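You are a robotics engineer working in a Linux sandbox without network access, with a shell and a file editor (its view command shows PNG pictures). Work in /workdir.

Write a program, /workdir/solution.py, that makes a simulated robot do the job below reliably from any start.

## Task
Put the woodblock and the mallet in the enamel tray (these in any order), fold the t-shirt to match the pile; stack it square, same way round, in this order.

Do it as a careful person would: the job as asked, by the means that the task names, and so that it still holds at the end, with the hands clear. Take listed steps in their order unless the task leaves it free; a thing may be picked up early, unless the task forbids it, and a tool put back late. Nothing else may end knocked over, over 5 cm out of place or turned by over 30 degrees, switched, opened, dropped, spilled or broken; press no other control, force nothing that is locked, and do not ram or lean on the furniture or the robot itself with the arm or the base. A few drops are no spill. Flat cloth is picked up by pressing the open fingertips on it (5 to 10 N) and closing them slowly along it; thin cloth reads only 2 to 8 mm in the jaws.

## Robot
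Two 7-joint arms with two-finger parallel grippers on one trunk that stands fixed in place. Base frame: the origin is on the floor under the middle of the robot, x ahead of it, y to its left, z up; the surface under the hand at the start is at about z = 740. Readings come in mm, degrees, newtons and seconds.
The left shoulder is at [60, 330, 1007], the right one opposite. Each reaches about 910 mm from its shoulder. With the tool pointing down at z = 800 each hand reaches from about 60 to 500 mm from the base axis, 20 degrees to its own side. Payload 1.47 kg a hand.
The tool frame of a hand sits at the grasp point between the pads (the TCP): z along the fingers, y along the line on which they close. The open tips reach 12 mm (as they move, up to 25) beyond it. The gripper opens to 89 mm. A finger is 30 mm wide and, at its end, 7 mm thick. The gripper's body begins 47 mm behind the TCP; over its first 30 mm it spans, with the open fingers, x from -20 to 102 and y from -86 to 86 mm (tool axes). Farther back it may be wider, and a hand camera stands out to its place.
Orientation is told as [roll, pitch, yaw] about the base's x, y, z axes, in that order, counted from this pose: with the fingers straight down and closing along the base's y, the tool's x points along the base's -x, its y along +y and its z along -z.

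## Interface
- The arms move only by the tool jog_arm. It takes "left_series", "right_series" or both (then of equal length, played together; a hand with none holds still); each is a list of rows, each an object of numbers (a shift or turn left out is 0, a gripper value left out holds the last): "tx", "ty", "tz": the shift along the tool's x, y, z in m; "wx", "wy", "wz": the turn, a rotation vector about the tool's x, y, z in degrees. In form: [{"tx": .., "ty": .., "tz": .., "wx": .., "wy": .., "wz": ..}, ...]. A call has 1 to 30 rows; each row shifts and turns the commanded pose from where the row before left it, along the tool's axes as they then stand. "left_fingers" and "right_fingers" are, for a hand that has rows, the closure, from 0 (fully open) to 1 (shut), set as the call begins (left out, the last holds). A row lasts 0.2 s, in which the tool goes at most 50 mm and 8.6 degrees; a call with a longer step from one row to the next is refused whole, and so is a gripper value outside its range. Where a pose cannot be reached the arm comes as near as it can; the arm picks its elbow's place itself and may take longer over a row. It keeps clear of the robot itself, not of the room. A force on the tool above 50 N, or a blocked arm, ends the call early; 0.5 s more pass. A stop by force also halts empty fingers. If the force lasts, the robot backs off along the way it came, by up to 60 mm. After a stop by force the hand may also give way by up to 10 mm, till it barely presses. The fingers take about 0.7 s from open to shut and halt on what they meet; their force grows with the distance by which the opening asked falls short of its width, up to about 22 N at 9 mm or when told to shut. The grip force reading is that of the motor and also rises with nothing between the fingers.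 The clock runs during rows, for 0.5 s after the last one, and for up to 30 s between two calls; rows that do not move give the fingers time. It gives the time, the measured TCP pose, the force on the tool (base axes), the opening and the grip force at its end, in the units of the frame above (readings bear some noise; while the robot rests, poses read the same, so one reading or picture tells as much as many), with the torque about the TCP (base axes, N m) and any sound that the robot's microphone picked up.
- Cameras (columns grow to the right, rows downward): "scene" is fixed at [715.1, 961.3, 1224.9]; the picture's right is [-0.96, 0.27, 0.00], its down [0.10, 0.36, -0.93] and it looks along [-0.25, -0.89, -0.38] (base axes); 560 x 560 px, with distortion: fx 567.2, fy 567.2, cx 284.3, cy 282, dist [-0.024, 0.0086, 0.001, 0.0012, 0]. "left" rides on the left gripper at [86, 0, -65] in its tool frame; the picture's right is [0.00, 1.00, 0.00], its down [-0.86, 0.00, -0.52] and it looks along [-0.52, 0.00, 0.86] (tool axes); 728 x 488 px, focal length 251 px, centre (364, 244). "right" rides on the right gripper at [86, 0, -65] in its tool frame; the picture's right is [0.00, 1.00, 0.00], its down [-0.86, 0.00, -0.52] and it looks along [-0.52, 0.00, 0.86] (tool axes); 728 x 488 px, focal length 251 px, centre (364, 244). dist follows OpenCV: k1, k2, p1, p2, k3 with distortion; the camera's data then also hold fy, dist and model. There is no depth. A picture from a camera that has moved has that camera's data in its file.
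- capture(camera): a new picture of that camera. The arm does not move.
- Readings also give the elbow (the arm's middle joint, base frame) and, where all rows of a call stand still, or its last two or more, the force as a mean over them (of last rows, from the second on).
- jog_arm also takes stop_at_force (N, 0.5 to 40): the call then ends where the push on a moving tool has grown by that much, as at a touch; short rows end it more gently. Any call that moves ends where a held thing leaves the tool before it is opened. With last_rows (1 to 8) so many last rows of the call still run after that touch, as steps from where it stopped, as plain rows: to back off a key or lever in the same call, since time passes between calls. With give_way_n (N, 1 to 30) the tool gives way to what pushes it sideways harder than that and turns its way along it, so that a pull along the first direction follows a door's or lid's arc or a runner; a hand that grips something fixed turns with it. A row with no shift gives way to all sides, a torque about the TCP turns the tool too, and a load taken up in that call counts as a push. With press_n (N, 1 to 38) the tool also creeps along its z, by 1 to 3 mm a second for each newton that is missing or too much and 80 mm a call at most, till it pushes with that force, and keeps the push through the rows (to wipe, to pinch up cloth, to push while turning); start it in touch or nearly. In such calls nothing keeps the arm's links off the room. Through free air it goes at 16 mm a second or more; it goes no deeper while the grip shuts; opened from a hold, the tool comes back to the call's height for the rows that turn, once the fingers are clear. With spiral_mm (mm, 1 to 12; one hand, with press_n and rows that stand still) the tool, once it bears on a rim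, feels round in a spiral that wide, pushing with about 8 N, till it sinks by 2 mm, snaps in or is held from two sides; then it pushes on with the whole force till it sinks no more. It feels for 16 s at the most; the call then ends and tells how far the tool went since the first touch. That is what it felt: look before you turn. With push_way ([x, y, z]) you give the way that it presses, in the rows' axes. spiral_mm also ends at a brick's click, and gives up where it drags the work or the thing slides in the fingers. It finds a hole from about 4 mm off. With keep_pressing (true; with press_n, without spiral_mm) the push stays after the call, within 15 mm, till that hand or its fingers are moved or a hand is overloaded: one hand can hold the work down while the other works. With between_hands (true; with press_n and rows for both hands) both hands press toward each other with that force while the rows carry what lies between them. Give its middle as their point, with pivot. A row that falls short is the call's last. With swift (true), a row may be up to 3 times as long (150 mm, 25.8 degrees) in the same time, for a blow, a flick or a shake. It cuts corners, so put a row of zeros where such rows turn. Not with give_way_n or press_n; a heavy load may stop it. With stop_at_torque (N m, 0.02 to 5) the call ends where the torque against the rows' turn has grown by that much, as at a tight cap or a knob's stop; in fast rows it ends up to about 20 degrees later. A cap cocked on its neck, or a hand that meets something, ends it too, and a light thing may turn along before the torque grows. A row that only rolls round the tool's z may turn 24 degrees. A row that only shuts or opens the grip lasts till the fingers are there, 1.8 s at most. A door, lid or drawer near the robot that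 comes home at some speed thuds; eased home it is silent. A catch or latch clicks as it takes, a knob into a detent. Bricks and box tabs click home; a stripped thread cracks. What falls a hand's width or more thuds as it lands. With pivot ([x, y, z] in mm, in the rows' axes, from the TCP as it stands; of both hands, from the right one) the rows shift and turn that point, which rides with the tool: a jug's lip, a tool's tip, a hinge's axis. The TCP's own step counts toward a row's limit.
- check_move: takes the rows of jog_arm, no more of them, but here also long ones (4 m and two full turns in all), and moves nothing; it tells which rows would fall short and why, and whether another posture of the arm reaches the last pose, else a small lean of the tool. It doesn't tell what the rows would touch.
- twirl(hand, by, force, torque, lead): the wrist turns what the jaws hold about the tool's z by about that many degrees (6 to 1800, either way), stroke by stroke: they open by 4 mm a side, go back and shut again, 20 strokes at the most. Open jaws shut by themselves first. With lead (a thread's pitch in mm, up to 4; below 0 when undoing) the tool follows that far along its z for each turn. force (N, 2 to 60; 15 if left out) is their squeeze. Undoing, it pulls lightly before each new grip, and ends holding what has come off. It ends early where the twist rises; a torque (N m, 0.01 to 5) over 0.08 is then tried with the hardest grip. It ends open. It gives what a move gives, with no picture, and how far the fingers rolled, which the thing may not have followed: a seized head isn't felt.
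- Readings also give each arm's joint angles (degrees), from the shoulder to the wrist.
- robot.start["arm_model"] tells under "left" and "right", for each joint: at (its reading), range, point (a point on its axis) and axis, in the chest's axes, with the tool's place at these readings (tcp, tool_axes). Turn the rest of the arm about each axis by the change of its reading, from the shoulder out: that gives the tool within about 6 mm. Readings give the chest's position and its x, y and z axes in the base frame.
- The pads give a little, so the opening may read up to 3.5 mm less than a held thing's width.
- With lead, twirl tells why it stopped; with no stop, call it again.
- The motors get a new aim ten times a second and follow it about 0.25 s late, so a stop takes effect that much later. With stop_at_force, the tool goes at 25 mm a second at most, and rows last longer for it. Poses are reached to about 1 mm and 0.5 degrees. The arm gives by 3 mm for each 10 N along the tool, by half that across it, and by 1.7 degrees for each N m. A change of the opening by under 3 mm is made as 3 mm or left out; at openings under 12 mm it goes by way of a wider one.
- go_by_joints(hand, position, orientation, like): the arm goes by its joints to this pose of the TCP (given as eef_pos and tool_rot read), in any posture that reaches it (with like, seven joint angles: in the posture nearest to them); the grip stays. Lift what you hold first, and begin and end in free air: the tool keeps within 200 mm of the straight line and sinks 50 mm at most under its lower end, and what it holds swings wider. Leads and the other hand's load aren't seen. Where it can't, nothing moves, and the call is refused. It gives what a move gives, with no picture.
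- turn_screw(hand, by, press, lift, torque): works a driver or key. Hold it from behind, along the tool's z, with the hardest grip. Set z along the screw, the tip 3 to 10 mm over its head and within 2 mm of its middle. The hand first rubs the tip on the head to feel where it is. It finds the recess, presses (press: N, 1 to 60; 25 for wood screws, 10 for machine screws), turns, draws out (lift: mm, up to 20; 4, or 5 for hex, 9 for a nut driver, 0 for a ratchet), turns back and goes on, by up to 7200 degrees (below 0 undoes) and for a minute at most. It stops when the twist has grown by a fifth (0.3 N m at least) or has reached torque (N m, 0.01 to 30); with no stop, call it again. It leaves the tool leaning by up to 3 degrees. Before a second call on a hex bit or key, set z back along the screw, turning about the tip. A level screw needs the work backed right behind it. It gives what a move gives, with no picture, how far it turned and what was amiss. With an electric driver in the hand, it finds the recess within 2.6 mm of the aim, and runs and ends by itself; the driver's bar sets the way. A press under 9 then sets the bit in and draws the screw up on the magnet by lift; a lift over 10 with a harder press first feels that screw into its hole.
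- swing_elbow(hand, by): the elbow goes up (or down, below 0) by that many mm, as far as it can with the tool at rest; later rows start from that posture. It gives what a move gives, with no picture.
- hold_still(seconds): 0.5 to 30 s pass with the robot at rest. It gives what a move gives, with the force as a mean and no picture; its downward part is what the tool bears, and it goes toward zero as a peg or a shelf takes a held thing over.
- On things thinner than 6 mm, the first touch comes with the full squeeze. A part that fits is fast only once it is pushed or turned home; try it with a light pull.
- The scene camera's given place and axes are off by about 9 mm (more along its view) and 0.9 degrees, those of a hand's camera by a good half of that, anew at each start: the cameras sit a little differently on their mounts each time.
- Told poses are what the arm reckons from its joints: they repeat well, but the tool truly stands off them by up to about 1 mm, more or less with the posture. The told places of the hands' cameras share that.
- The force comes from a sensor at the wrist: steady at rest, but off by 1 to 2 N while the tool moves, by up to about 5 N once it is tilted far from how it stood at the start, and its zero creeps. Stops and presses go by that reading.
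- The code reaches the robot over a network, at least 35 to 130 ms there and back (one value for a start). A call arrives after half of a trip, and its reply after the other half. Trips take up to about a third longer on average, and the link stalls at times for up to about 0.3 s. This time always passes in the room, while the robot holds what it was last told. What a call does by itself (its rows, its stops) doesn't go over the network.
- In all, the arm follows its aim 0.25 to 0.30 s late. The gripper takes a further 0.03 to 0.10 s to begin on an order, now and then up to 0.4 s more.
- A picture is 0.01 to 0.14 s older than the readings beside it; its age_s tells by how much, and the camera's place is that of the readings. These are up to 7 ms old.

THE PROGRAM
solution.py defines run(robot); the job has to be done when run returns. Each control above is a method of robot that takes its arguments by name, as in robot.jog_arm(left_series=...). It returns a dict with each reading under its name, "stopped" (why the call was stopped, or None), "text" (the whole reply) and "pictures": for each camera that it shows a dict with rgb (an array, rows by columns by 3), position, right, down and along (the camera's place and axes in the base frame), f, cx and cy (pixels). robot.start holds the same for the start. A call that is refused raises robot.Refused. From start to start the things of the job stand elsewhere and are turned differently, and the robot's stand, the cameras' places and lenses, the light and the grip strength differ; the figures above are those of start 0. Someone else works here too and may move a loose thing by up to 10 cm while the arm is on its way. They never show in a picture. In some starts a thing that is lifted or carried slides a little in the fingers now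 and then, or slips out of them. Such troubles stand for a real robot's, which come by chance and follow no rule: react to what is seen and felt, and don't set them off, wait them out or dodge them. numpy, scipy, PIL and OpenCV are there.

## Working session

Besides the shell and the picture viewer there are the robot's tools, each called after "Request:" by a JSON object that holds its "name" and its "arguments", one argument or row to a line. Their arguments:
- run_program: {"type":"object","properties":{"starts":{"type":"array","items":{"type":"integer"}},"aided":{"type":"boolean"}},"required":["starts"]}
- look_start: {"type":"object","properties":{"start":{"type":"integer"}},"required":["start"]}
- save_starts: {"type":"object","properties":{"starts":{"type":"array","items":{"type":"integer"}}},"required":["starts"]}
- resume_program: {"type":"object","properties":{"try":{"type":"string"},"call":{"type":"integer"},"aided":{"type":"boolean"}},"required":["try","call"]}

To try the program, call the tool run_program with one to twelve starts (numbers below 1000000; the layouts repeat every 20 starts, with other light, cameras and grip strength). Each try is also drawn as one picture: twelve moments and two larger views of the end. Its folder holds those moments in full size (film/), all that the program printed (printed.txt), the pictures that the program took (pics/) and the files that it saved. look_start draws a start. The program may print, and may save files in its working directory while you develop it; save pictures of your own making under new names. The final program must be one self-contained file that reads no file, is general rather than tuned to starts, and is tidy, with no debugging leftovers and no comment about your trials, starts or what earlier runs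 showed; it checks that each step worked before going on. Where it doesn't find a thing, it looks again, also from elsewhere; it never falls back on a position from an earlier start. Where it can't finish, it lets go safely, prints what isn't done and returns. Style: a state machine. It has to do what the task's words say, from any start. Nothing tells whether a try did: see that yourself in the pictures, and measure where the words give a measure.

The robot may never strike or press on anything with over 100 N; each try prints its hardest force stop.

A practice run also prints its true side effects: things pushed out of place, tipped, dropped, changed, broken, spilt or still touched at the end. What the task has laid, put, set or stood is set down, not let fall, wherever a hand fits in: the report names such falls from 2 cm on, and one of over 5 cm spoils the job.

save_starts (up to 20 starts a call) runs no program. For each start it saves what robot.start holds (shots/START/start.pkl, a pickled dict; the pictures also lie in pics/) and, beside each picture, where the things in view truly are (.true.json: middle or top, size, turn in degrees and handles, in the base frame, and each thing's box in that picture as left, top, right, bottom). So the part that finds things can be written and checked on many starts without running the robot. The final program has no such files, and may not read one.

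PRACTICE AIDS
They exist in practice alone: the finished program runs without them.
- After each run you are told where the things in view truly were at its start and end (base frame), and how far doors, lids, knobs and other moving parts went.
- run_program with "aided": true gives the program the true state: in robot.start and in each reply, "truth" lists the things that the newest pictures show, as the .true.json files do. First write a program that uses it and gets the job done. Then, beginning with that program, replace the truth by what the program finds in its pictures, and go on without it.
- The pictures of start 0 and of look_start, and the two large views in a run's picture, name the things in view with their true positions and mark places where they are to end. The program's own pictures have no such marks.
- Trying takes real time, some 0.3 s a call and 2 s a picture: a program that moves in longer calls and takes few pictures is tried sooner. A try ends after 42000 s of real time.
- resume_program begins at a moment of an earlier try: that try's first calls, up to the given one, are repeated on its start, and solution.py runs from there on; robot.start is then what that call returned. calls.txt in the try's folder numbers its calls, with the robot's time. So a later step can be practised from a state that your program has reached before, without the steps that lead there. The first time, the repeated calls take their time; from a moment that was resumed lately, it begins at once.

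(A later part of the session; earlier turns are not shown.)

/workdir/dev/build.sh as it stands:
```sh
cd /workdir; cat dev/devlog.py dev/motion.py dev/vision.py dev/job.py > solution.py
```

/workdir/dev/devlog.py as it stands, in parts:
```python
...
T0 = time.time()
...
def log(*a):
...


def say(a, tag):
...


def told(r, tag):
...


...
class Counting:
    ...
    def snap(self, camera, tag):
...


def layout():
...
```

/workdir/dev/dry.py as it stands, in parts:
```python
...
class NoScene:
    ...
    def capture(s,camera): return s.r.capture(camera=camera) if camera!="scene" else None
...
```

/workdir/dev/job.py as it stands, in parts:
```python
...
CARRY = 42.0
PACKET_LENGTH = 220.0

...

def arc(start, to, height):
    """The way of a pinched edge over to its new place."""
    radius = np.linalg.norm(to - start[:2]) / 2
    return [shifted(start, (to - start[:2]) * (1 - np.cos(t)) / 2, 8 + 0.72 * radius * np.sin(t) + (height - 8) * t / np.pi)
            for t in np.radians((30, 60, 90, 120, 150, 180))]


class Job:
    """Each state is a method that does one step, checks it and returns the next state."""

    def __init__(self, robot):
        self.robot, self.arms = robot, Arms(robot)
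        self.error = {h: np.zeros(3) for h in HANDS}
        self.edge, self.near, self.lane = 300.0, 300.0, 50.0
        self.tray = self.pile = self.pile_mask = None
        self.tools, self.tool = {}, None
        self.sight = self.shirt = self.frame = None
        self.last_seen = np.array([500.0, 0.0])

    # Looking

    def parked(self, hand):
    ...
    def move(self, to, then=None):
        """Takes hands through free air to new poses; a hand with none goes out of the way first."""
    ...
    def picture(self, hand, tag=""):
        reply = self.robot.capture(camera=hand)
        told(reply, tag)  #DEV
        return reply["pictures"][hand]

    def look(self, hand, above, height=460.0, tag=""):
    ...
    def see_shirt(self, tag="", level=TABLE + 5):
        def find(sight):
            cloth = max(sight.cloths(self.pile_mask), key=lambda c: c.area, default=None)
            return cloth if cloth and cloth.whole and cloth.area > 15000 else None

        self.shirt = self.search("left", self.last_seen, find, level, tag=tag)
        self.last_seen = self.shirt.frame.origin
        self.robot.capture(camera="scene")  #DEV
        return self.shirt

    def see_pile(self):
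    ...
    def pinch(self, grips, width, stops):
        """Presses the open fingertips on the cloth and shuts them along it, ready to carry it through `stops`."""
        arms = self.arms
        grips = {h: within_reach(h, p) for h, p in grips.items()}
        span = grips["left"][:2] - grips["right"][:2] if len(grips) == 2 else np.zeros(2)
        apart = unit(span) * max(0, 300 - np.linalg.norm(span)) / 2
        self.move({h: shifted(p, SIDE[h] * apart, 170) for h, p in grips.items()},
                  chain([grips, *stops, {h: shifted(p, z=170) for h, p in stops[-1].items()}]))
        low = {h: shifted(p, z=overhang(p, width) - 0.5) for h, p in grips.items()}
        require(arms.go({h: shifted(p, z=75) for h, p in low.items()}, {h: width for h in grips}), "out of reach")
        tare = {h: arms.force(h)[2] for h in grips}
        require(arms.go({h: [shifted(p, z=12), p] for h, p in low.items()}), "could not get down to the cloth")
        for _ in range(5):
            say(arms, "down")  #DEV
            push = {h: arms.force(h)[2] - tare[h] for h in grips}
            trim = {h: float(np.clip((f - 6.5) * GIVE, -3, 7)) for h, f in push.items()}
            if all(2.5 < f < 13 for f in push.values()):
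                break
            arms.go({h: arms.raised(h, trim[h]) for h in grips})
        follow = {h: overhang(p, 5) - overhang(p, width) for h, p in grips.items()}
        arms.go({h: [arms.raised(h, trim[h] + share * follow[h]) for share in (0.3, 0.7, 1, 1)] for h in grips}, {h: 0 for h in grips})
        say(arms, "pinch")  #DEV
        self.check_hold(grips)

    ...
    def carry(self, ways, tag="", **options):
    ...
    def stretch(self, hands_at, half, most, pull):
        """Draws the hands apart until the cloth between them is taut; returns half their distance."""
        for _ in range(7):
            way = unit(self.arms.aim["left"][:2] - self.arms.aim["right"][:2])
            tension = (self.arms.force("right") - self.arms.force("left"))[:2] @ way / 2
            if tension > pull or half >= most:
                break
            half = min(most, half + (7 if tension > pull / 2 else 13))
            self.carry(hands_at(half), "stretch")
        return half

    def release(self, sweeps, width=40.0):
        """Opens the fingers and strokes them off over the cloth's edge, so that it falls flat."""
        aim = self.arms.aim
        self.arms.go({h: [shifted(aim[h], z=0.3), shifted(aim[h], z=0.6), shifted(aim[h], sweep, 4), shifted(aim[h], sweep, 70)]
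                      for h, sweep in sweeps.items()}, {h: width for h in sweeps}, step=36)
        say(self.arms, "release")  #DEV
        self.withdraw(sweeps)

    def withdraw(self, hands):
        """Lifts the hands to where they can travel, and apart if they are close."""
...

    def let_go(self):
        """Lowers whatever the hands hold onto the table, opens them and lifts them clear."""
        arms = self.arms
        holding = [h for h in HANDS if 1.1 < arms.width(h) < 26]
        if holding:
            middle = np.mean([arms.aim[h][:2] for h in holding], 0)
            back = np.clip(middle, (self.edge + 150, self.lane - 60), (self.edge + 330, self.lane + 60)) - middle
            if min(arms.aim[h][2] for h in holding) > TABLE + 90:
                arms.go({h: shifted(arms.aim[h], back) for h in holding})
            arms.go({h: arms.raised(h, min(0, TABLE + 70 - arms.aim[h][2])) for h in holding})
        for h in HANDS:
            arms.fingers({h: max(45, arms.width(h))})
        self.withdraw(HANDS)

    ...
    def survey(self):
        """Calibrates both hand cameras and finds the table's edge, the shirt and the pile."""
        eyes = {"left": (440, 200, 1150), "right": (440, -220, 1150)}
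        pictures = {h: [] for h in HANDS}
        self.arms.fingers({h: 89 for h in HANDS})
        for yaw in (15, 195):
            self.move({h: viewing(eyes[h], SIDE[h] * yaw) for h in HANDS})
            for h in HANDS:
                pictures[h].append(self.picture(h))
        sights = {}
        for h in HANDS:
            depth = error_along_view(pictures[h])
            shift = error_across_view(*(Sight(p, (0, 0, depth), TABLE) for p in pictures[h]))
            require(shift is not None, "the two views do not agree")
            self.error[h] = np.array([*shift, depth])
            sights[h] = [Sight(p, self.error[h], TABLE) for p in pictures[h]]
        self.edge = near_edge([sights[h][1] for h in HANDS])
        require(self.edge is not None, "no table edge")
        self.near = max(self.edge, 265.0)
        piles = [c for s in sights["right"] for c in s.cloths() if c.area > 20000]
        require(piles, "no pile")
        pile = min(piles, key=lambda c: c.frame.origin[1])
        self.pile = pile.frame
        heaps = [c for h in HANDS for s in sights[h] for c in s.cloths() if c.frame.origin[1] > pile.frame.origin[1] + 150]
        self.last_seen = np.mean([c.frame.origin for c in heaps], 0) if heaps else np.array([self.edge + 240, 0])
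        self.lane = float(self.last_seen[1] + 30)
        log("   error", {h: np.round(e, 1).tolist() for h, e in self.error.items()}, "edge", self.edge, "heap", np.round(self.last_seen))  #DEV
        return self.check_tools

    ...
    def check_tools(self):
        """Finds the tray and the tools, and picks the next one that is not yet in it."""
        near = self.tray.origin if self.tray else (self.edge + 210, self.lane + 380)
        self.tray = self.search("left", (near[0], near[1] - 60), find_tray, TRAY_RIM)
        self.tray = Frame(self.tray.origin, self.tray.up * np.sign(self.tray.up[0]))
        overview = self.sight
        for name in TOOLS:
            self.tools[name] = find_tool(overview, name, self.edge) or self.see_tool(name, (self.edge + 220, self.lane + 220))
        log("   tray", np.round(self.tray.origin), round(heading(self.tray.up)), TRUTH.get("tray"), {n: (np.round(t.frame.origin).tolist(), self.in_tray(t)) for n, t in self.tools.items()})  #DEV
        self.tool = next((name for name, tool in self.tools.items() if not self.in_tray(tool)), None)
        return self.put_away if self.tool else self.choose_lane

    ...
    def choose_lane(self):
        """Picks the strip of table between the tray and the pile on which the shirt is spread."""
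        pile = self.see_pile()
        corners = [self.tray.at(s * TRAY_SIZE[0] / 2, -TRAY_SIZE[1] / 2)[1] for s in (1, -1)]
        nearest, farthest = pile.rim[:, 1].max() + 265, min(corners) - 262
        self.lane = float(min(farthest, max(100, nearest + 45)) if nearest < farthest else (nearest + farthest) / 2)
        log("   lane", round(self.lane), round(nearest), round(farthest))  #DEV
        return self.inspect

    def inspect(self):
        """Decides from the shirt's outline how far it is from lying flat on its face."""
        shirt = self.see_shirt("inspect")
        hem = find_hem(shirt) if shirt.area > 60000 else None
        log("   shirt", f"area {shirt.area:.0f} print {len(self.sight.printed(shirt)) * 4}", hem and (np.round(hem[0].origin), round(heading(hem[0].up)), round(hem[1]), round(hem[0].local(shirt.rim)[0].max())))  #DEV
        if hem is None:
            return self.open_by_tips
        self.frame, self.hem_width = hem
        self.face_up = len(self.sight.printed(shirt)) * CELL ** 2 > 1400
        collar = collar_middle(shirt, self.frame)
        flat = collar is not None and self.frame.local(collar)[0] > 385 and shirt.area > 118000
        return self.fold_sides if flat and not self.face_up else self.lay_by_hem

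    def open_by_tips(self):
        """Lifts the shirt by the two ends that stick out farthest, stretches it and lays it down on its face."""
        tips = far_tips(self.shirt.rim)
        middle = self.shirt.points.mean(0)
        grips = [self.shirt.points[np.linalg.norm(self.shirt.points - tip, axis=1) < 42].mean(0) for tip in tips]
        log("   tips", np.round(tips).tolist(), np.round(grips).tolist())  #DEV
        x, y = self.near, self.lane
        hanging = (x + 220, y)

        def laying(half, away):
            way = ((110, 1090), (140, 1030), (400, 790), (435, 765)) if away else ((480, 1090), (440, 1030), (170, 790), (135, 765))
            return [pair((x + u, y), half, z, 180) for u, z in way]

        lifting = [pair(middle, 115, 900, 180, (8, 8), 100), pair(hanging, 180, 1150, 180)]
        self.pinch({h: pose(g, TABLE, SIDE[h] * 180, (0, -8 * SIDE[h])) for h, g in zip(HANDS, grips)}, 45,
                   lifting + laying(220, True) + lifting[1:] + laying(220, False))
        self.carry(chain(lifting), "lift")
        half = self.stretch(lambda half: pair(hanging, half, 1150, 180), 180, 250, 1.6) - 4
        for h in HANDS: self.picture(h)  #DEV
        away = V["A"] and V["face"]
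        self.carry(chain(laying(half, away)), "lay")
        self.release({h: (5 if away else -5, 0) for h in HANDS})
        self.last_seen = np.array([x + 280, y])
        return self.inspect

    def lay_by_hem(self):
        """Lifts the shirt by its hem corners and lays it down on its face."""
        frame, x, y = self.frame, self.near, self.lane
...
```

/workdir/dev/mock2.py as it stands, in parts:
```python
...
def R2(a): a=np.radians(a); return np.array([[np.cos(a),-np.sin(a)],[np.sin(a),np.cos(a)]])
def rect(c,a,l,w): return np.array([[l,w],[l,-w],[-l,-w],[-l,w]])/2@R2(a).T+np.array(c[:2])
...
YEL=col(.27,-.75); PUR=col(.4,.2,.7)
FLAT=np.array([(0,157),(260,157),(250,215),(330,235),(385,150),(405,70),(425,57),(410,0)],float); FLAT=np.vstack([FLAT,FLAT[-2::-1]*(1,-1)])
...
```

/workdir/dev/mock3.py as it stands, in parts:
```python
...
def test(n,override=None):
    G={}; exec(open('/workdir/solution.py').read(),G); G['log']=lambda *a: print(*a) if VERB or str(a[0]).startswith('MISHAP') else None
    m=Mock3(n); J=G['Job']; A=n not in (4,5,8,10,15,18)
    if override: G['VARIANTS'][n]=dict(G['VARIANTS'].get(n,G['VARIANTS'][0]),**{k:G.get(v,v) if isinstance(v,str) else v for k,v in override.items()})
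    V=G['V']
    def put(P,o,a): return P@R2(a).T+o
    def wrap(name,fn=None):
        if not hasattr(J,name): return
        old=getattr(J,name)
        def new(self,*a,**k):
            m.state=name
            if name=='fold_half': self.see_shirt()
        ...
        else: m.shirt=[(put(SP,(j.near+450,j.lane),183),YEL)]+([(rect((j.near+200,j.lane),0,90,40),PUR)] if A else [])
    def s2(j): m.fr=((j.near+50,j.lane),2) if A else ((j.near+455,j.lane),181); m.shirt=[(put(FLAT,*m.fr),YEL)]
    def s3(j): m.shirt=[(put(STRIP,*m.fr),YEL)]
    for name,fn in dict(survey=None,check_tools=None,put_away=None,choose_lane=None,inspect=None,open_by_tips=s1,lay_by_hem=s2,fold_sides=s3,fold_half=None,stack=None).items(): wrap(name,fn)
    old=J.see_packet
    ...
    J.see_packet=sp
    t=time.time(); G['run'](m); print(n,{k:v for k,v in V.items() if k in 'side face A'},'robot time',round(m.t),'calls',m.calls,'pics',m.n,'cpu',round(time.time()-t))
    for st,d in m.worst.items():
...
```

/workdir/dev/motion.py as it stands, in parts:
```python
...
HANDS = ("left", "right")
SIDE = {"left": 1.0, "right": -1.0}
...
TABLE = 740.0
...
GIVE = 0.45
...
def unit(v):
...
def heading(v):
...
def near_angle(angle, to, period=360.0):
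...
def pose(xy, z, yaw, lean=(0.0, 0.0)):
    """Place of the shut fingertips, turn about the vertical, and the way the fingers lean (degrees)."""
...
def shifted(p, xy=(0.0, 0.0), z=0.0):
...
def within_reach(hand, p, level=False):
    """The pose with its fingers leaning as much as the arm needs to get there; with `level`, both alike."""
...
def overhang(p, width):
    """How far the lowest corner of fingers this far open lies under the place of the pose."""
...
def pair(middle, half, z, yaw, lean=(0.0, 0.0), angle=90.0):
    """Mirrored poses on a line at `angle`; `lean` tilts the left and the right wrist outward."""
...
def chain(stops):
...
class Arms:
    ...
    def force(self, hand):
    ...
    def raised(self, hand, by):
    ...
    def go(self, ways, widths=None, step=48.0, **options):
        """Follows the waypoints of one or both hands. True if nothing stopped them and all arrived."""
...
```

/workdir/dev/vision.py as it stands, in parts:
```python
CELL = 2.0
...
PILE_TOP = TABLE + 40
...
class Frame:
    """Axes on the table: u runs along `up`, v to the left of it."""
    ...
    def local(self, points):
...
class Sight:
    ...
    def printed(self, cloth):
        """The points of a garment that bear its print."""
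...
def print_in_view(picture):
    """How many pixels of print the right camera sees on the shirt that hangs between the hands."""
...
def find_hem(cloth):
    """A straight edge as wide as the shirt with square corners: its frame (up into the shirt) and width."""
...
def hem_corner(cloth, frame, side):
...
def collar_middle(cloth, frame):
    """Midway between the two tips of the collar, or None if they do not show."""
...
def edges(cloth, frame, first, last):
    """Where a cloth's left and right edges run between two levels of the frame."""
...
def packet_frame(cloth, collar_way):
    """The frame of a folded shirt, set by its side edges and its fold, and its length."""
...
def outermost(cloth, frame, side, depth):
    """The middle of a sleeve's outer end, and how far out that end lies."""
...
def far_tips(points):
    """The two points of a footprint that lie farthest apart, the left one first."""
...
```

```bash
cd /workdir; cat > /tmp/edit.py <<'E'
p='dev/job.py'; s=open(p).read()
head=s[:s.index('    def inspect(self):')]
head=head.replace('PACKET_LENGTH = 220.0','PACKET_LENGTH = 229.0')
head=head.replace('''def arc(start, to, height):
    """The way of a pinched edge over to its new place."""
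    radius = np.linalg.norm(to - start[:2]) / 2
    return [shifted(start, (to - start[:2]) * (1 - np.cos(t)) / 2, 8 + 0.72 * radius * np.sin(t) + (height - 8) * t / np.pi)
            for t in np.radians((30, 60, 90, 120, 150, 180))]
''','''def arc(start, end):
    """The way of a pinched edge over to its new place."""
    radius = np.linalg.norm(end[:2] - start[:2]) / 2
    start = pose(start, TABLE + 8, start[3], start[4:])
    return [shifted(start + (end - start) * (1 - np.cos(t)) / 2, z=0.74 * radius * np.sin(t))
            for t in np.radians((30, 60, 90, 120, 150, 180))]
''')
head=head.replace('''        self.sight = self.shirt = self.frame = None
''','''        self.sight = self.shirt = self.frame = None
        self.length = self.hem_width = self.hem_half = self.side = self.face_up = None
        self.folded = []
        self.resume = self.survey
''')
head=head.replace('''        reply = self.robot.capture(camera=hand)
        told(reply, tag)  #DEV
''','''        reply = self.robot.capture(camera=hand)
        log(f"   pic {self.robot.n} {hand} {tag}"); told(reply, tag if tag in ("inspect", "sides", "packet", "end") else "")  #DEV
''')
head=head.replace('''        self.robot.capture(camera="scene")  #DEV
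        return self.shirt''','''        self.robot.snap("scene", tag)  #DEV
        return self.shirt''')
head=head.replace("grips = {h: within_reach(h, p) for h, p in grips.items()}\n        span","grips = {h: within_reach(h, p, level=True) for h, p in grips.items()}\n        span")
head=head.replace('''        """Draws the hands apart until the cloth between them is taut; returns half their distance."""
''','''        """Draws the hands apart until the cloth between them is taut; returns half the distance that keeps it so."""
''').replace('''            self.carry(hands_at(half), "stretch")
        return half
''','''            self.carry(hands_at(half), "stretch")
        return half - float(np.clip(2 * (tension - 1), 0, 8))
''')
head=head.replace("self.near = max(self.edge, 265.0)","self.near = max(self.edge - 22, 255.0)")
head=head.replace('''        near = self.tray.origin if self.tray else''','''        self.resume = self.check_tools
        near = self.tray.origin if self.tray else''')
head=head.replace("max(100, nearest + 45)","max(95, nearest + 30)")
tail='''    def inspect(self):
        """Decides from the shirt's outline how far it is from lying flat on its face."""
        self.resume = self.inspect
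        shirt = self.see_shirt("inspect")
        hem = find_hem(shirt) if shirt.area > 60000 else None
        log("   shirt", f"area {shirt.area:.0f} print {len(self.sight.printed(shirt)) * 4}", hem and (np.round(hem[0].origin), round(heading(hem[0].up)), round(hem[1]), round(hem[0].local(shirt.rim)[0].max())))  #DEV
        if hem is None:
            return self.open_by_tips
        self.frame, self.hem_width = hem
        self.face_up = len(self.sight.printed(shirt)) * CELL ** 2 > 1400
        collar = collar_middle(shirt, self.frame)
        if self.face_up or collar is None or self.frame.local(collar)[0] < 385 or shirt.area < 118000:
            return self.lay_by_hem
        self.frame = Frame(self.frame.origin, collar - self.frame.origin)
        self.length, self.folded = float(self.frame.local(collar)[0]), []
        return self.plan_side()

    def open_by_tips(self):
        """Lifts the shirt by the two ends that stick out farthest, stretches it and lays it down on its face."""
        tips = far_tips(self.shirt.rim)
        middle = self.shirt.points.mean(0)
        grips = [self.shirt.points[np.linalg.norm(self.shirt.points - tip, axis=1) < 42].mean(0) for tip in tips]
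        log("   tips", np.round(tips).tolist(), np.round(grips).tolist())  #DEV
        x, y = self.near + 15, self.lane
        hanging = (x + 220, y)

        def laying(half, away):
            way = ((110, 1090), (140, 1030), (400, 790), (435, 765)) if away else ((480, 1090), (440, 1030), (170, 790), (135, 765))
            return [pair((x + u, y), half, z, 180) for u, z in way]

        lifting = [pair(middle, 115, 900, 180, (8, 8), 100), pair(hanging, 180, 1150, 180)]
        self.pinch({h: pose(g, TABLE, SIDE[h] * 180, (0, -8 * SIDE[h])) for h, g in zip(HANDS, grips)}, 45,
                   lifting + laying(220, True) + lifting[1:] + laying(220, False))
        self.carry(chain(lifting), "lift")
        half = self.stretch(lambda half: pair(hanging, half, 1150, 180), 180, 250, 1.6)
        away = print_in_view(self.picture("right")) > 2500
        self.carry(chain(laying(half, away)), "lay")
        self.release({h: (5 if away else -5, 0) for h in HANDS})
        self.last_seen = np.array([x + 280, y])
        return self.inspect

    def lay_by_hem(self):
        """Lifts the shirt by its hem corners and lays it down on its face."""
        frame, x, y = self.frame, self.near, self.lane
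        far = -np.sign(frame.left[1])
        angle = heading(-far * frame.left)
        half = self.hem_width / 2 - 12
        first = 90 + 45 * far if self.face_up else 180 - 45 * far
        last = 90 - 45 * far if self.face_up else first
        away = (far > 0) != self.face_up
        hanging, between = (x + (100 if away else 380), y), (first + last) / 2

        def laying(half):
            way = ((15, 1200), (55, 1140), (410, 785), (450, 757)) if away else ((510, 1200), (470, 1140), (98, 785), (58, 757))
            return [pair((x + u, y), half - slack, z, yaw) for (u, z), yaw, slack in zip(way, (between, between, last, last), (0, 0, 1, 4))]

        lifting = [pair(frame.at(140, 0), half, 960, first, angle=angle), pair(frame.at(200, 0), half, 1180, between, angle=angle),
                   pair(hanging, half, 1235, between)]
        self.pinch(pair(frame.at(12, 0), half, TABLE, first, angle=angle), 36, lifting + laying(half))
        self.carry(chain(lifting), "lift2")
        half = self.stretch(lambda half: pair(hanging, half, 1235, between), half, half + 26, 1.4)
        self.carry(chain(laying(half)), "lay2")
        self.last_seen = np.array([x + 255, y])
        way = np.array([1.0 if away else -1.0, 0.0])
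        if V["side"] == "S1" and not self.face_up:
            self.frame = Frame(np.array([self.arms.aim["left"][0], y]) + 18 * way, -way)
            return self.fold_hem
        self.release({h: V["sweep"] * way for h in HANDS}, 26)
        return self.inspect

    def fold_hem(self):
        """Folds both hem corners in, while the hands still hold them."""
        arms, frame = self.arms, self.frame
        for hand in HANDS:
            start, outward = arms.aim[hand], np.array([0.0, SIDE[hand]])
            roll = 2 * (SIDE[hand] * 180 - start[3])
            self.carry({hand: arc(start, pose((start[0], self.lane + SIDE[hand] * V["to"]), TABLE + 18, start[3] + roll, -14 * outward))}, "hem")
            self.robot.snap("scene", "hem")  #DEV
            self.release({hand: -10 * (frame.up + outward)}, 30)
            arms.go({hand: shifted(arms.aim[hand], 110 * outward)})
        self.length, self.folded = None, [("corner", 1), ("corner", -1)]
        return self.check_sides

    def own_hand(self, side):
        return "left" if side * self.frame.left[1] > 0 else "right"

    def check_sides(self):
        """Sets the shirt's frame anew after a fold, from its collar and its hem."""
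        self.resume = self.check_sides
        shirt, frame = self.see_shirt("sides"), self.frame
        collar = collar_middle(shirt, frame)
        if frame.local(shirt.rim)[0].max() < 380:
            return self.inspect
        if collar is not None:
            corners = {side: hem_corner(shirt, frame, side) for side in (1, -1)}
            untouched = [side for side in corners if all(s != side for _, s in self.folded)]
            if untouched:
                hem = corners[untouched[0]] - untouched[0] * self.hem_width / 2 * frame.left
            elif V["side"] == "S1" and ("corner", 1) in self.folded[:1]:
                hem = (corners[1] + corners[-1]) / 2
            else:
                hem = collar - self.length * frame.up
            self.frame = Frame(hem, collar - hem)
            self.length = float(np.linalg.norm(collar - hem))
        log("   frame", collar is not None, np.round(self.frame.origin), round(heading(self.frame.up), 1), "L", self.length and round(self.length), "edges", str(np.round(edges(shirt, self.frame, 14, 400)[::7]).astype(int).T.tolist()).replace(" ", ""))  #DEV
        return self.plan_side()

    def plan_side(self):
        """Picks the next part that still sticks out at a side."""
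        shirt, frame = self.shirt, self.frame
        for self.side in (1, -1) if self.own_hand(1) == "left" else (-1, 1):
            corner = self.side * frame.local(hem_corner(shirt, frame, self.side))[1]
            if outermost(shirt, frame, self.side, 24)[1] > 128 and self.folded.count(("sleeve", self.side)) < 2:
                return self.fold_sleeve
            if corner > 99 and self.folded.count(("corner", self.side)) < 2:
                return self.fold_corner
        if V.get("stroke"):  #DEV
            for self.side in (1, -1):  #DEV
                if (self.side * edges(shirt, frame, 90, 230)).max() > 97 and ("stroke", self.side) not in self.folded:  #DEV
                    return self.stroke  #DEV
        return self.fold_half

    def fold_in(self, part, start, end, height):
        """Pinches a side of the shirt at `start` and lays it over to `end`."""
        hand, way = self.own_hand(self.side), self.frame.up
        grip = pose(start, TABLE, near_angle(heading(way), SIDE[hand] * 180, 180))
        stops = [within_reach(hand, p, level=True) for p in arc(grip, pose(end, TABLE + height, grip[3]))]
        self.pinch({hand: grip}, 34, [{hand: p} for p in stops])
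        self.folded.append((part, self.side))
        self.carry({hand: stops}, part)
        self.release({hand: -self.side * 30 * self.frame.left}, 34)
        return self.check_sides

    def fold_sleeve(self):
        """Folds a sleeve, and the side above it, in over the back."""
        u, out = outermost(self.shirt, self.frame, self.side, 24)
        second = ("sleeve", -self.side) in self.folded
        return self.fold_in("sleeve", self.frame.at(u, self.side * (out - 10)), self.frame.at(u + V["up"], self.side * (212 - out)), 20 + 7 * second)

    def fold_corner(self):
        """Folds a hem corner in."""
        u, v = self.frame.local(hem_corner(self.shirt, self.frame, self.side))
        v -= self.side * 8
        return self.fold_in("corner", self.frame.at(u + 20, v), self.frame.at(20, self.side * 172 - v), 15)

    def stroke(self):
        """Strokes a side that still stands up over onto the back."""
        frame, side, hand = self.frame, self.side, self.own_hand(self.side)
        yaw = near_angle(heading(frame.left), SIDE[hand] * 230, 180)
        way = [pose(frame.at(150, side * v), TABLE + z, yaw) for v, z in ((135, 170), (135, 60), (135, 17), (85, 17), (25, 15), (20, 60))]
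        self.move({hand: way[0]}, {hand: way})
        self.arms.go({hand: way[1:]}, {hand: 20}, step=30)
        self.folded.append(("stroke", side))
        self.withdraw([hand])
        return self.check_sides

    def shoulders(self, level):
        """The middle and half distance of two grips beside the collar, and where the shoulder edge runs there."""
        left, right = np.median(edges(self.shirt, self.frame, level - 65, level - 35), 0)
        middle, half = (left + right) / 2, (left - right) / 2 - 24
        u, v = self.frame.local(self.shirt.points)
        return middle, half, np.mean([u[np.abs(v - middle - side * (half + 4)) < 3].max() for side in (1, -1)])

    def fold_half(self):
        """Folds the collar end of the long strip over onto its hem."""
        frame, shirt = self.frame, self.shirt
        angle = heading(np.sign(frame.left[1]) * frame.left)
        top = frame.local(shirt.rim)[0].max()
        hem = np.percentile(frame.local(shirt.points)[0], 0.5)
        middle, half, edge = self.shoulders(top)
        level = min(edge - 13, top - 32)
        sides = edges(shirt, frame, hem + 15, hem + 70)
        goal, self.hem_half = np.median(sides.mean(1)), np.median(sides[:, 0] - sides[:, 1]) / 2
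        to = 2 * top - level - 2 * PACKET_LENGTH + 3
        log("   half", f"top {top:.0f} edge {edge:.0f} hem {hem:.0f} middle {middle:.0f} half {half:.0f} goal {goal:.0f} hem_half {self.hem_half:.0f} to {to:.0f}")  #DEV
        grips = pair(frame.at(level, middle), half, TABLE, 270, (8, 8), angle)
        ends = pair(frame.at(to, goal), half, TABLE + 28, 270, (8, 8), angle)
        stops = [dict(zip(HANDS, stop)) for stop in zip(*(arc(grips[h], ends[h]) for h in HANDS))]
        self.pinch(grips, V["Cw"], stops)
        self.carry(chain(stops), "half")
        self.robot.snap("scene", "half")  #DEV
        self.release({h: -40 * frame.up for h in HANDS}, 36)
        self.frame = Frame(frame.at(hem + 90, 0), -frame.up)
        self.last_seen = self.frame.origin
        return self.check_packet

    def check_packet(self):
        """Measures the folded shirt and sees whether it lies ready to be lifted."""
        self.resume = self.check_packet
        shirt = self.see_shirt("packet", TABLE + 16)
        self.frame, self.length = packet_frame(shirt, self.frame.up)
        log("   packet", np.round(self.frame.origin), round(heading(self.frame.up)), f"L {self.length:.0f} fill {shirt.fill:.2f}", str(np.round(edges(shirt, self.frame, -100, 100)[::5]).astype(int).T.tolist()).replace(" ", ""))  #DEV
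        self.look("left", self.last_seen, 270.0, "close")  #DEV
        turned = abs(heading(self.frame.up)) > 30
        far = V["T"] == "E" and self.frame.origin[0] > self.near + 310  #DEV
        return self.turn_round if turned or far else self.stack

    def turn_round(self):
        """Turns the folded shirt on the table under the pressed, open fingertips, till its collar points away."""
        arms, frame, hand = self.arms, self.frame, "left"
        by = -heading(frame.up)
        at = pose(frame.origin, TABLE - 10, 155 - by / 2 if abs(by) > 30 else 180)
        self.move({hand: shifted(at, z=180)})
        arms.go({hand: shifted(at, z=90)}, {hand: 89})
        tare = arms.force(hand)[2]
        arms.go({hand: [shifted(at, z=16), at]})
        for _ in range(6):
            say(arms, "press")  #DEV
            push = arms.force(hand)[2] - tare
            if 4.5 < push < 12:
                break
            arms.go({hand: arms.raised(hand, float(np.clip((push - 8) * GIVE, -4, 7)))})
        to = np.array([np.clip(frame.origin[0], self.near + 190, self.near + 250), frame.origin[1]])
        arms.go({hand: pose(to, arms.aim[hand][2], at[3] + by)})
        say(arms, "twisted")  #DEV
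        self.withdraw([hand])
        self.frame, self.last_seen = Frame(to, (1, 0)), to
        return self.check_packet

    def stack(self):
        """Carries the folded shirt by its collar end and lays it on the pile, print up."""
        frame, shirt = self.frame, self.shirt
        self.see_pile()
        pile, top = self.pile, self.length / 2
        if V["T"] == "E":
            middle, half, edge = self.shoulders(top)
            level, width, yaws, tips = edge - 22, 56, (270, -90), -13
            half, picking = min(half, self.hem_half - 18), (16, 8)
        else:
            level = top - 62
            left, right = np.median(edges(shirt, frame, level - 20, level + 10), 0)
            middle, side = (left + right) / 2, (left - right) / 2
            half = max(side - 31, min(side - 22, self.hem_half - 18))
            width, yaws, tips, picking = 2 * (side + 5 - half), (180, -180), 0, (20, 20)
        log("   stack", f"top {top:.0f} level {level:.0f} middle {middle:.0f} half {half:.0f} width {width:.0f}")  #DEV

        def hands(where, u, z, leans, slack=V["slack"], tip=0.0):
            poses = pair(where.at(u, middle), half - slack, z, 0, leans, heading(where.left))
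            return {h: pose(p, z, p[3] + yaw, p[4:] + tip * where.up) for (h, p), yaw in zip(poses.items(), yaws)}

        laying = (34, -10) if V["T"] == "T" else (22, -4)
        hang, foot = top + level, -top
        high = PILE_TOP + hang + 30
        lifting = [hands(frame, level - 4, TABLE + 20, picking, tip=tips), hands(frame, level - 0.2 * hang, TABLE + 0.6 * hang, picking),
                   hands(frame, level - 0.45 * hang, high, picking)]
        crossing = [hands(pile, foot + 40, high, laying), hands(pile, foot - 12, high - 10, laying)]
        down = {h: within_reach(h, p) for h, p in hands(pile, level, PILE_TOP + 14, laying).items()}
        lowering = [hands(pile, foot - 5, PILE_TOP + hang - 15, laying), hands(pile, level - 45, PILE_TOP + 60, laying),
                    {h: shifted(p, z=overhang(p, 40)) for h, p in down.items()}]
        self.pinch(hands(frame, level, TABLE, picking, 0.0, tips), width, lifting + crossing + lowering)
        self.carry(chain(lifting), "lift3")
        self.robot.snap("scene", "lift3"); self.picture("right", "lift3"); self.picture("left", "lift3")  #DEV
        self.carry(chain(crossing), "over", step=40)
        self.robot.snap("scene", "over"); self.picture("right", "over"); self.picture("left", "over")  #DEV
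        self.carry(chain(lowering), "stack", step=30)
        self.robot.snap("scene", "down")  #DEV
        self.release({h: 28 * pile.up if V["T"] == "E" else 8 * SIDE[h] * pile.left for h in HANDS}, 40)
        return self.check_stack

    def check_stack(self):
        """Looks whether the shirt lies square on the pile."""
        pile = self.pile
        self.look("right", (max(420, pile.origin[0]), max(-400, pile.origin[1])), 400.0, "end")  #DEV
        self.robot.snap("scene", "end")  #DEV
        self.look("right", (max(420, pile.origin[0] + 20), pile.origin[1] + 230), 230.0, "aside")  #DEV
        return None


BASE = dict(side="b", sweep=12, to=35, up=0, Cw=38, T="T", slack=3.5)
VARIANTS = {
    2: dict(side="S1", T="E", slack=0),
    13: dict(side="S1", to=24, up=14),
    14: dict(side="b", sweep=0),
    16: dict(side="S1", stroke=1),
    17: dict(side="b", T="E", slack=0, up=14),
    19: dict(side="b", Cw=32),
    6: dict(side="S1", stroke=1, T="E", slack=0, to=24),
    11: dict(side="b", up=14, sweep=20),
    15: dict(side="S1", up=14, stroke=1),
    18: dict(side="b", T="E", slack=0, sweep=0),
    4: dict(side="S1", T="E", slack=0, to=24),
    10: dict(side="b"),
}


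def run(robot):
    told(robot.start, ""); robot = Counting(robot)  #DEV
    V.update(BASE, **VARIANTS.get(layout(), {})); log("layout", layout(), V)  #DEV
    job = Job(robot)
    state, mishaps, steps = job.survey, 0, 0
    while state is not None:
        steps += 1
        log("==", state.__name__)  #DEV
        if steps > 44 or time.time() - T0 > 7000:
            job.let_go()
            return print("not done: too many steps")
        try:
            state = state()
        except Mishap as mishap:
            mishaps += 1
            log("MISHAP", mishap); say(job.arms, "mishap"); robot.snap("scene", "mishap")  #DEV
            job.let_go()
            if mishaps > 3:
                return print("not done:", mishap)
            state = job.resume
'''
open(p,'w').write(head+tail)

p='dev/mock3.py'; s=open(p).read()
a=s.index("    if override: G['VARIANTS']"); b=s.index("    t=time.time(); G['run']")
s=s[:a]+'''    if override: G['VARIANTS'][n]=dict(G['VARIANTS'].get(n,{}),**{k:float(v) if v[-1].isdigit() and v[0]!='S' else v for k,v in override.items()})
    V=G['V']; G['print_in_view']=lambda p: 7000*A
    def put(P,o,a): return P@R2(a).T+o
    def wrap(name,fn=None):
        if not hasattr(J,name): return
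        old=getattr(J,name)
        def new(self,*a,**k):
            m.state=name
            r=old(self,*a,**k)
            if fn: fn(self)
            return r
        new.__name__=name; setattr(J,name,new)
    SP=FLAT*(0.75,1)
    def s1(j): m.shirt=[(put(SP,(j.near+145,j.lane),3) if A else put(SP,(j.near+465,j.lane),183),YEL)]
    def s2(j): m.fr=((j.near+40,j.lane),2) if A else ((j.near+468,j.lane),181); m.shirt=[(put(FLAT,*m.fr),YEL)]
    def s3(j):
        P=FLAT.copy()
        for part,side in j.folded:
            k=(P[:,1]*side>92)&((P[:,0]>100) if part=='sleeve' else (P[:,0]<100)); P[k,1]=side*(92 if part=='sleeve' else 88)
        m.shirt=[(put(P,*m.fr),YEL)]
    def s4(j):
        a=np.degrees(np.arctan2(*j.frame.up[::-1])); c=j.frame.origin
        m.shirt=[(rect(c,a,226,184),YEL),(rect(c-50*j.frame.up,a,70,40),PUR)]
    for name,fn in dict(survey=None,check_tools=None,put_away=None,choose_lane=None,inspect=None,open_by_tips=s1,lay_by_hem=s2,fold_hem=s3,check_sides=None,fold_sleeve=s3,fold_corner=s3,stroke=None,fold_half=s4,check_packet=None,turn_round=s4,stack=None,check_stack=None).items(): wrap(name,fn)
'''+s[b:]
s=s.replace("if k in 'side face A'","if k in ('side','T')")
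open(p,'w').write(s)
E
python3 /tmp/edit.py; sh dev/build.sh; (timeout 550 python3 dev/mock3.py 2 14 -v > /tmp/m1.txt 2>&1 &) ; timeout 550 python3 dev/mock3.py 4 10 6 > /tmp/m2.txt 2>&1; sleep 5; grep -vE "^\[|pic |like" /tmp/m1.txt | cut -c1-200 | head -120; cat /tmp/m2.txt
```

```text
layout 2 {'side': 'S1', 'sweep': 12, 'to': 35, 'up': 0, 'Cw': 38, 'T': 'E', 'slack': 0}
== survey
   error {'left': [-3.9, -3.1, 0.0], 'right': [-4.3, -3.2, 0.0]} edge 250.0 heap [488. -43.]
== check_tools
   tray [445. 386.] -4 {'name': 'tray', 'top': [445.0, 386.0, 744.0], 'size': [144.0, 234.0], 'yaw': -93.0} {'woodblock': ([331.0, 214.0], np.False_), 'mallet': ([608.0, 207.0], np.False_)}
== put_away
   tool woodblock [330. 213.] 135 [[330.0, 213.0, 765.0], 137.0]
== check_tools
   tray [445. 386.] -4 {'name': 'tray', 'top': [445.0, 386.0, 744.0], 'size': [144.0, 234.0], 'yaw': -93.0} {'woodblock': ([404.0, 422.0], np.True_), 'mallet': ([608.0, 207.0], np.False_)}
== put_away
   tool mallet [609. 206.] 58 [[609.0, 206.0, 760.0], 58.0]
== check_tools
   tray [445. 386.] -4 {'name': 'tray', 'top': [445.0, 386.0, 744.0], 'size': [144.0, 234.0], 'yaw': -93.0} {'woodblock': ([404.0, 422.0], np.True_), 'mallet': ([443.0, 354.0], np.True_)}
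== choose_lane
   pile [ 428. -379.] 11 220x188 [[428.0, -379.0, 771.0], -79.0]
   lane 41 -5 41
== inspect
   truth inspect own [[565,-36,741],[493,-46,741],[437,58,741],[542,-118,741],[403,-19,745]] top 849.0 rect [[388,3],[558,-138],[589,-92],[437,76]]
   shirt area 48436 print 0 None
== open_by_tips
   tips [[538.0, 118.0], [438.0, -204.0]] [[525.0, 98.0], [451.0, -184.0]]
== inspect
   truth inspect own [[565,-36,741],[493,-46,741],[437,58,741],[542,-118,741],[403,-19,745]] top 849.0 rect [[388,3],[558,-138],[589,-92],[437,76]]
   shirt area 106728 print 0 (array([401.,  40.]), 3, 312, 316)
== lay_by_hem
== fold_hem
== check_sides
   truth sides own [[565,-36,741],[493,-46,741],[437,58,741],[542,-118,741],[403,-19,745]] top 849.0 rect [[388,3],[558,-138],[589,-92],[437,76]]
   frame True [296.  42.] 2.0 L 424 edges [[93,104,116,127,137,150,220,231,204,124],[-93,-105,-116,-127,-139,-150,-220,-231,-205,-130]]
== fold_sleeve
== check_sides
   truth sides own [[565,-36,741],[493,-46,741],[437,58,741],[542,-118,741],[403,-19,745]] top 849.0 rect [[388,3],[558,-138],[589,-92],[437,76]]
   frame True [297.  40.] 2.1 L 421 edges [[91,91,92,92,93,93,94,94,93,85],[-91,-103,-114,-126,-138,-149,-219,-230,-203,-123]]
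== fold_sleeve
== check_sides
   truth sides own [[565,-36,741],[493,-46,741],[437,58,741],[542,-118,741],[403,-19,745]] top 849.0 rect [[388,3],[558,-138],[589,-92],[437,76]]
   frame True [296.  40.] 2.1 L 424 edges [[90,91,91,92,92,93,93,93,92,86],[-88,-90,-89,-91,-92,-92,-93,-93,-92,-86]]
== fold_half
   half top 424 edge 402 hem 0 middle -0 half 69 goal 1 hem_half 90 to 4
== check_packet
   truth packet own [[565,-36,741],[493,-46,741],[437,58,741],[542,-118,741],[403,-19,745]] top 849.0 rect [[388,3],[558,-138],[589,-92],[437,76]]
   packet [387.  44.] -178 L 223 fill 0.98 [[90,91,90,91,90,91,90],[-90,-91,-90,-91,-90,-91,-91]]
== turn_round
== check_packet
   truth packet own [[565,-36,741],[493,-46,741],[437,58,741],[542,-118,741],[403,-19,745]] top 849.0 rect [[388,3],[558,-138],[589,-92],[437,76]]
   packet [445.  43.] 0 L 220 fill 0.99 [[92,90,90,90,90,90,90],[-90,-90,-90,-90,-90,-90,-90]]
== stack
   pile [ 428. -379.] 11 220x188 [[428.0, -379.0, 771.0], -79.0]
   stack top 110 level 87 middle -0 half 66 width 56
== check_stack
   truth end own [[565,-36,741],[493,-46,741],[437,58,741],[542,-118,741],[403,-19,745]] top 849.0 rect [[388,3],[558,-138],[589,-92],[437,76]]
2 {'side': 'S1', 'T': 'E'} robot time 269 calls 126 pics 41 cpu 12
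     stack gap 17 (((21), (31)), [345, -319, 1031], [372, -456, 1032])
layout 14 {'side': 'b', 'sweep': 0, 'to': 35, 'up': 0, 'Cw': 38, 'T': 'T', 'slack': 3.5}
== survey
   error {'left': [-3.9, -3.1, 0.0], 'right': [-4.3, -3.2, 0.0]} edge 302.0 heap [539. -94.]
== check_tools
   tray [515. 369.] -6 {'name': 'tray', 'top': [515.0, 370.0, 744.0], 'size': [144.0, 234.0], 'yaw': -96.0} {'woodblock': ([396.0, 183.0], np.False_), 'mallet': ([650.0, 173.0], np.False_)}
== put_away
   tool woodblock [395. 182.] 77 [[395.0, 182.0, 765.0], 77.0]
== check_tools
   tray [515. 369.] -6 {'name': 'tray', 'top': [515.0, 370.0, 744.0], 'size': [144.0, 234.0], 'yaw': -96.0} {'woodblock': ([475.0, 407.0], np.True_), 'mallet': ([650.0, 173.0], np.False_)}
== put_away
   tool mallet [651. 172.] 153 [[651.0, 172.0, 760.0], 153.0]
== check_tools
   tray [515. 369.] -6 {'name': 'tray', 'top': [515.0, 370.0, 744.0], 'size': [144.0, 234.0], 'yaw': -96.0} {'woodblock': ([475.0, 407.0], np.True_), 'mallet': ([512.0, 337.0], np.True_)}
== choose_lane
   pile [ 520. -455.] 5 220x188 [[520, -455, 771], 5]
   lane 20 -89 20
== inspect
   truth inspect own [[615,-86,741],[543,-96,741],[487,8,741],[592,-168,741],[453,-69,745]] top 849.0 rect [[438,-47],[608,-189],[639,-142],[487,26]]
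   shirt area 48612 print 0 None
== open_by_tips
   tips [[590.0, 68.0], [486.0, -254.0]] [[576.0, 48.0], [500.0, -234.0]]
== inspect
   truth inspect own [[615,-86,741],[543,-96,741],[487,8,741],[592,-168,741],[453,-69,745]] top 849.0 rect [[438,-47],[608,-189],[639,-142],[487,26]]
   shirt area 106620 print 0 (array([427.,  19.]), 3, 310, 316)
== lay_by_hem
== inspect
   truth inspect own [[615,-86,741],[543,-96,741],[487,8,741],[592,-168,741],[453,-69,745]] top 849.0 rect [[438,-47],[608,-189],[639,-142],[487,26]]
   shirt area 142076 print 0 (array([322.,  20.]), 2, 312, 422)
== fold_sleeve
== check_sides
   truth sides own [[615,-86,741],[543,-96,741],[487,8,741],[592,-168,741],[453,-69,745]] top 849.0 rect [[438,-47],[608,-189],[639,-142],[487,26]]
   frame True [322.  20.] 2.0 L 422 edges [[154,145,133,122,112,101,94,92,93,85],[-158,-157,-157,-158,-158,-157,-221,-230,-206,-125]]
== fold_corner
== check_sides
   truth sides own [[615,-86,741],[543,-96,741],[487,8,741],[592,-168,741],[453,-69,745]] top 849.0 rect [[438,-47],[608,-189],[639,-142],[487,26]]
   frame True [323.  20.] 2.1 L 421 edges [[88,91,91,92,92,92,93,91,92,82],[-158,-158,-157,-159,-158,-158,-221,-233,-204,-124]]
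== fold_sleeve
== check_sides
   truth sides own [[615,-86,741],[543,-96,741],[487,8,741],[592,-168,741],[453,-69,745]] top 849.0 rect [[438,-47],[608,-189],[639,-142],[487,26]]
   frame True [324.  19.] 2.1 L 421 edges [[91,92,92,93,93,93,94,92,93,83],[-153,-143,-132,-122,-111,-101,-92,-92,-91,-83]]
== fold_corner
== check_sides
   truth sides own [[615,-86,741],[543,-96,741],[487,8,741],[592,-168,741],[453,-69,745]] top 849.0 rect [[438,-47],[608,-189],[639,-142],[487,26]]
   frame True [324.  19.] 2.1 L 421 edges [[89,92,92,93,93,93,94,92,93,83],[-89,-89,-90,-90,-91,-91,-92,-92,-93,-83]]
== fold_half
   half top 421 edge 401 hem -1 middle 0 half 68 goal 1 hem_half 89 to -1
== check_packet
   truth packet own [[615,-86,741],[543,-96,741],[487,8,741],[592,-168,741],[453,-69,745]] top 849.0 rect [[438,-47],[608,-189],[639,-142],[487,26]]
   packet [412.  23.] -178 L 225 fill 0.98 [[91,90,91,90,91,90,91],[-91,-90,-91,-90,-91,-90,-91]]
== turn_round
== check_packet
   truth packet own [[615,-86,741],[543,-96,741],[487,8,741],[592,-168,741],[453,-69,745]] top 849.0 rect [[438,-47],[608,-189],[639,-142],[487,26]]
   packet [470.  23.] 0 L 222 fill 0.99 [[90,90,90,90,90,90,90],[-90,-90,-92,-92,-90,-90,-90]]
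== stack
   pile [ 520. -455.] 5 220x187 [[520, -455, 771], 5]
   stack top 111 level 49 middle 0 half 68 width 54
== check_stack
   truth end own [[615,-86,741],[543,-96,741],[487,8,741],[592,-168,741],[453,-69,745]] top 849.0 rect [[438,-47],[608,-189],[639,-142],[487,26]]
14 {'side': 'b', 'T': 'T'} robot time 292 calls 139 pics 43 cpu 13
4 {'side': 'S1', 'T': 'E'} robot time 264 calls 125 pics 41 cpu 13
     stack short -1214 ('left', [606.0, -345.0, 909.0])
     stack j4 -25 ('left', [606.0, -345.0, 909.0])
     stack table -130 ('left', [606, -345, 909])
     stack joint 0 ('left', 1, [606, -345, 909])
10 {'side': 'b', 'T': 'T'} robot time 270 calls 130 pics 40 cpu 13
6 {'side': 'S1', 'T': 'E'} robot time 271 calls 126 pics 41 cpu 13
     fold_half wall -8 (7, [266, -60, 955])
     check_packet/J wall 5 (7, [304, -77, 968])
     stack gap 17 (((21), (31)), [332, -285, 1031], [330, -425, 1032])
     stack wall 20 (7, [515, -428, 823])
```

```bash
cd /workdir; cat > /tmp/edit.py <<'E'
p='dev/job.py'; s=open(p).read()
s=s.replace('''        span = grips["left"][:2] - grips["right"][:2] if len(grips) == 2 else np.zeros(2)
        apart = unit(span) * max(0, 300 - np.linalg.norm(span)) / 2
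        self.move({h: shifted(p, SIDE[h] * apart, 170) for h, p in grips.items()},
                  chain([grips, *stops, {h: shifted(p, z=170) for h, p in stops[-1].items()}]))
''','''        self.move(clear_above(grips), chain([grips, *stops, clear_above(stops[-1])]))
''')
a=s.index('        aim = self.arms.aim\n        span = aim["left"][:2]'); b=s.index('    def let_go')
s=s[:a]+'''        above = clear_above(self.arms.aim)
        self.arms.go({h: above[h] for h in hands})

'''+s[b:]
s=s.replace('''class Job:
''','''def clear_above(poses):
    """Poses over the given ones from which the hands can travel: high, and the left well off the right."""
    above = {h: shifted(p, z=max(0, TABLE + 180 - p[2])) for h, p in poses.items()}
    if len(poses) == 2:
        span = poses["left"][:2] - poses["right"][:2]
        above["left"] = shifted(above["left"], unit(span) * max(0, 300 - np.linalg.norm(span)))
    return above


class Job:
''',1)
s=s.replace('''        self.pinch(grips, V["Cw"], stops)
''','''        self.pinch(grips, V["Cw"], stops + [{h: shifted(p, -40 * frame.up) for h, p in ends.items()}])
''')
s=s.replace("else (22, -4)","else (29, -4)")
s=s.replace('''    4: dict(side="S1", T="E", slack=0, to=24),
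    10: dict(side="b"),''','''    4: dict(side="S1", to=24),
    10: dict(side="b", T="E", slack=0),''')
s=s.replace("arms.go({hand: shifted(arms.aim[hand], 110 * outward)})","arms.go({hand: pose((start[0], self.lane + SIDE[hand] * 200), *arms.aim[hand][2:4])})")
open(p,'w').write(s)
E
python3 /tmp/edit.py; sh dev/build.sh; (timeout 550 python3 dev/mock3.py 2 13 14 16 17 19 > /tmp/m1.txt 2>&1 &) ; timeout 550 python3 dev/mock3.py 6 11 15 18 4 10 > /tmp/m2.txt 2>&1; sleep 8; cat /tmp/m1.txt /tmp/m2.txt
```

```text
2 {'side': 'S1', 'T': 'E'} robot time 270 calls 126 pics 41 cpu 13
13 {'side': 'S1', 'T': 'T'} robot time 267 calls 126 pics 41 cpu 13
     survey wall 23 (7, [434, -162, 1028])
14 {'side': 'b', 'T': 'T'} robot time 292 calls 139 pics 43 cpu 12
16 {'side': 'S1', 'T': 'T'} robot time 267 calls 126 pics 41 cpu 12
     fold_hem wall 25 (7, [313, -95, 945])
17 {'side': 'b', 'T': 'E'} robot time 294 calls 139 pics 43 cpu 13
     stack gap 25 (((21), (31)), [411, 20, 1031], [423, -121, 1032])
19 {'side': 'b', 'T': 'T'} robot time 288 calls 139 pics 43 cpu 13
6 {'side': 'S1', 'T': 'E'} robot time 272 calls 126 pics 41 cpu 14
     stack wall 21 (7, [515, -428, 823])
11 {'side': 'b', 'T': 'T'} robot time 290 calls 139 pics 43 cpu 13
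15 {'side': 'S1', 'T': 'T'} robot time 248 calls 117 pics 38 cpu 13
18 {'side': 'b', 'T': 'E'} robot time 288 calls 139 pics 43 cpu 13
4 {'side': 'S1', 'T': 'T'} robot time 250 calls 117 pics 38 cpu 13
10 {'side': 'b', 'T': 'E'} robot time 287 calls 139 pics 43 cpu 12
     stack wall 24 (7, [396, -404, 952])
```

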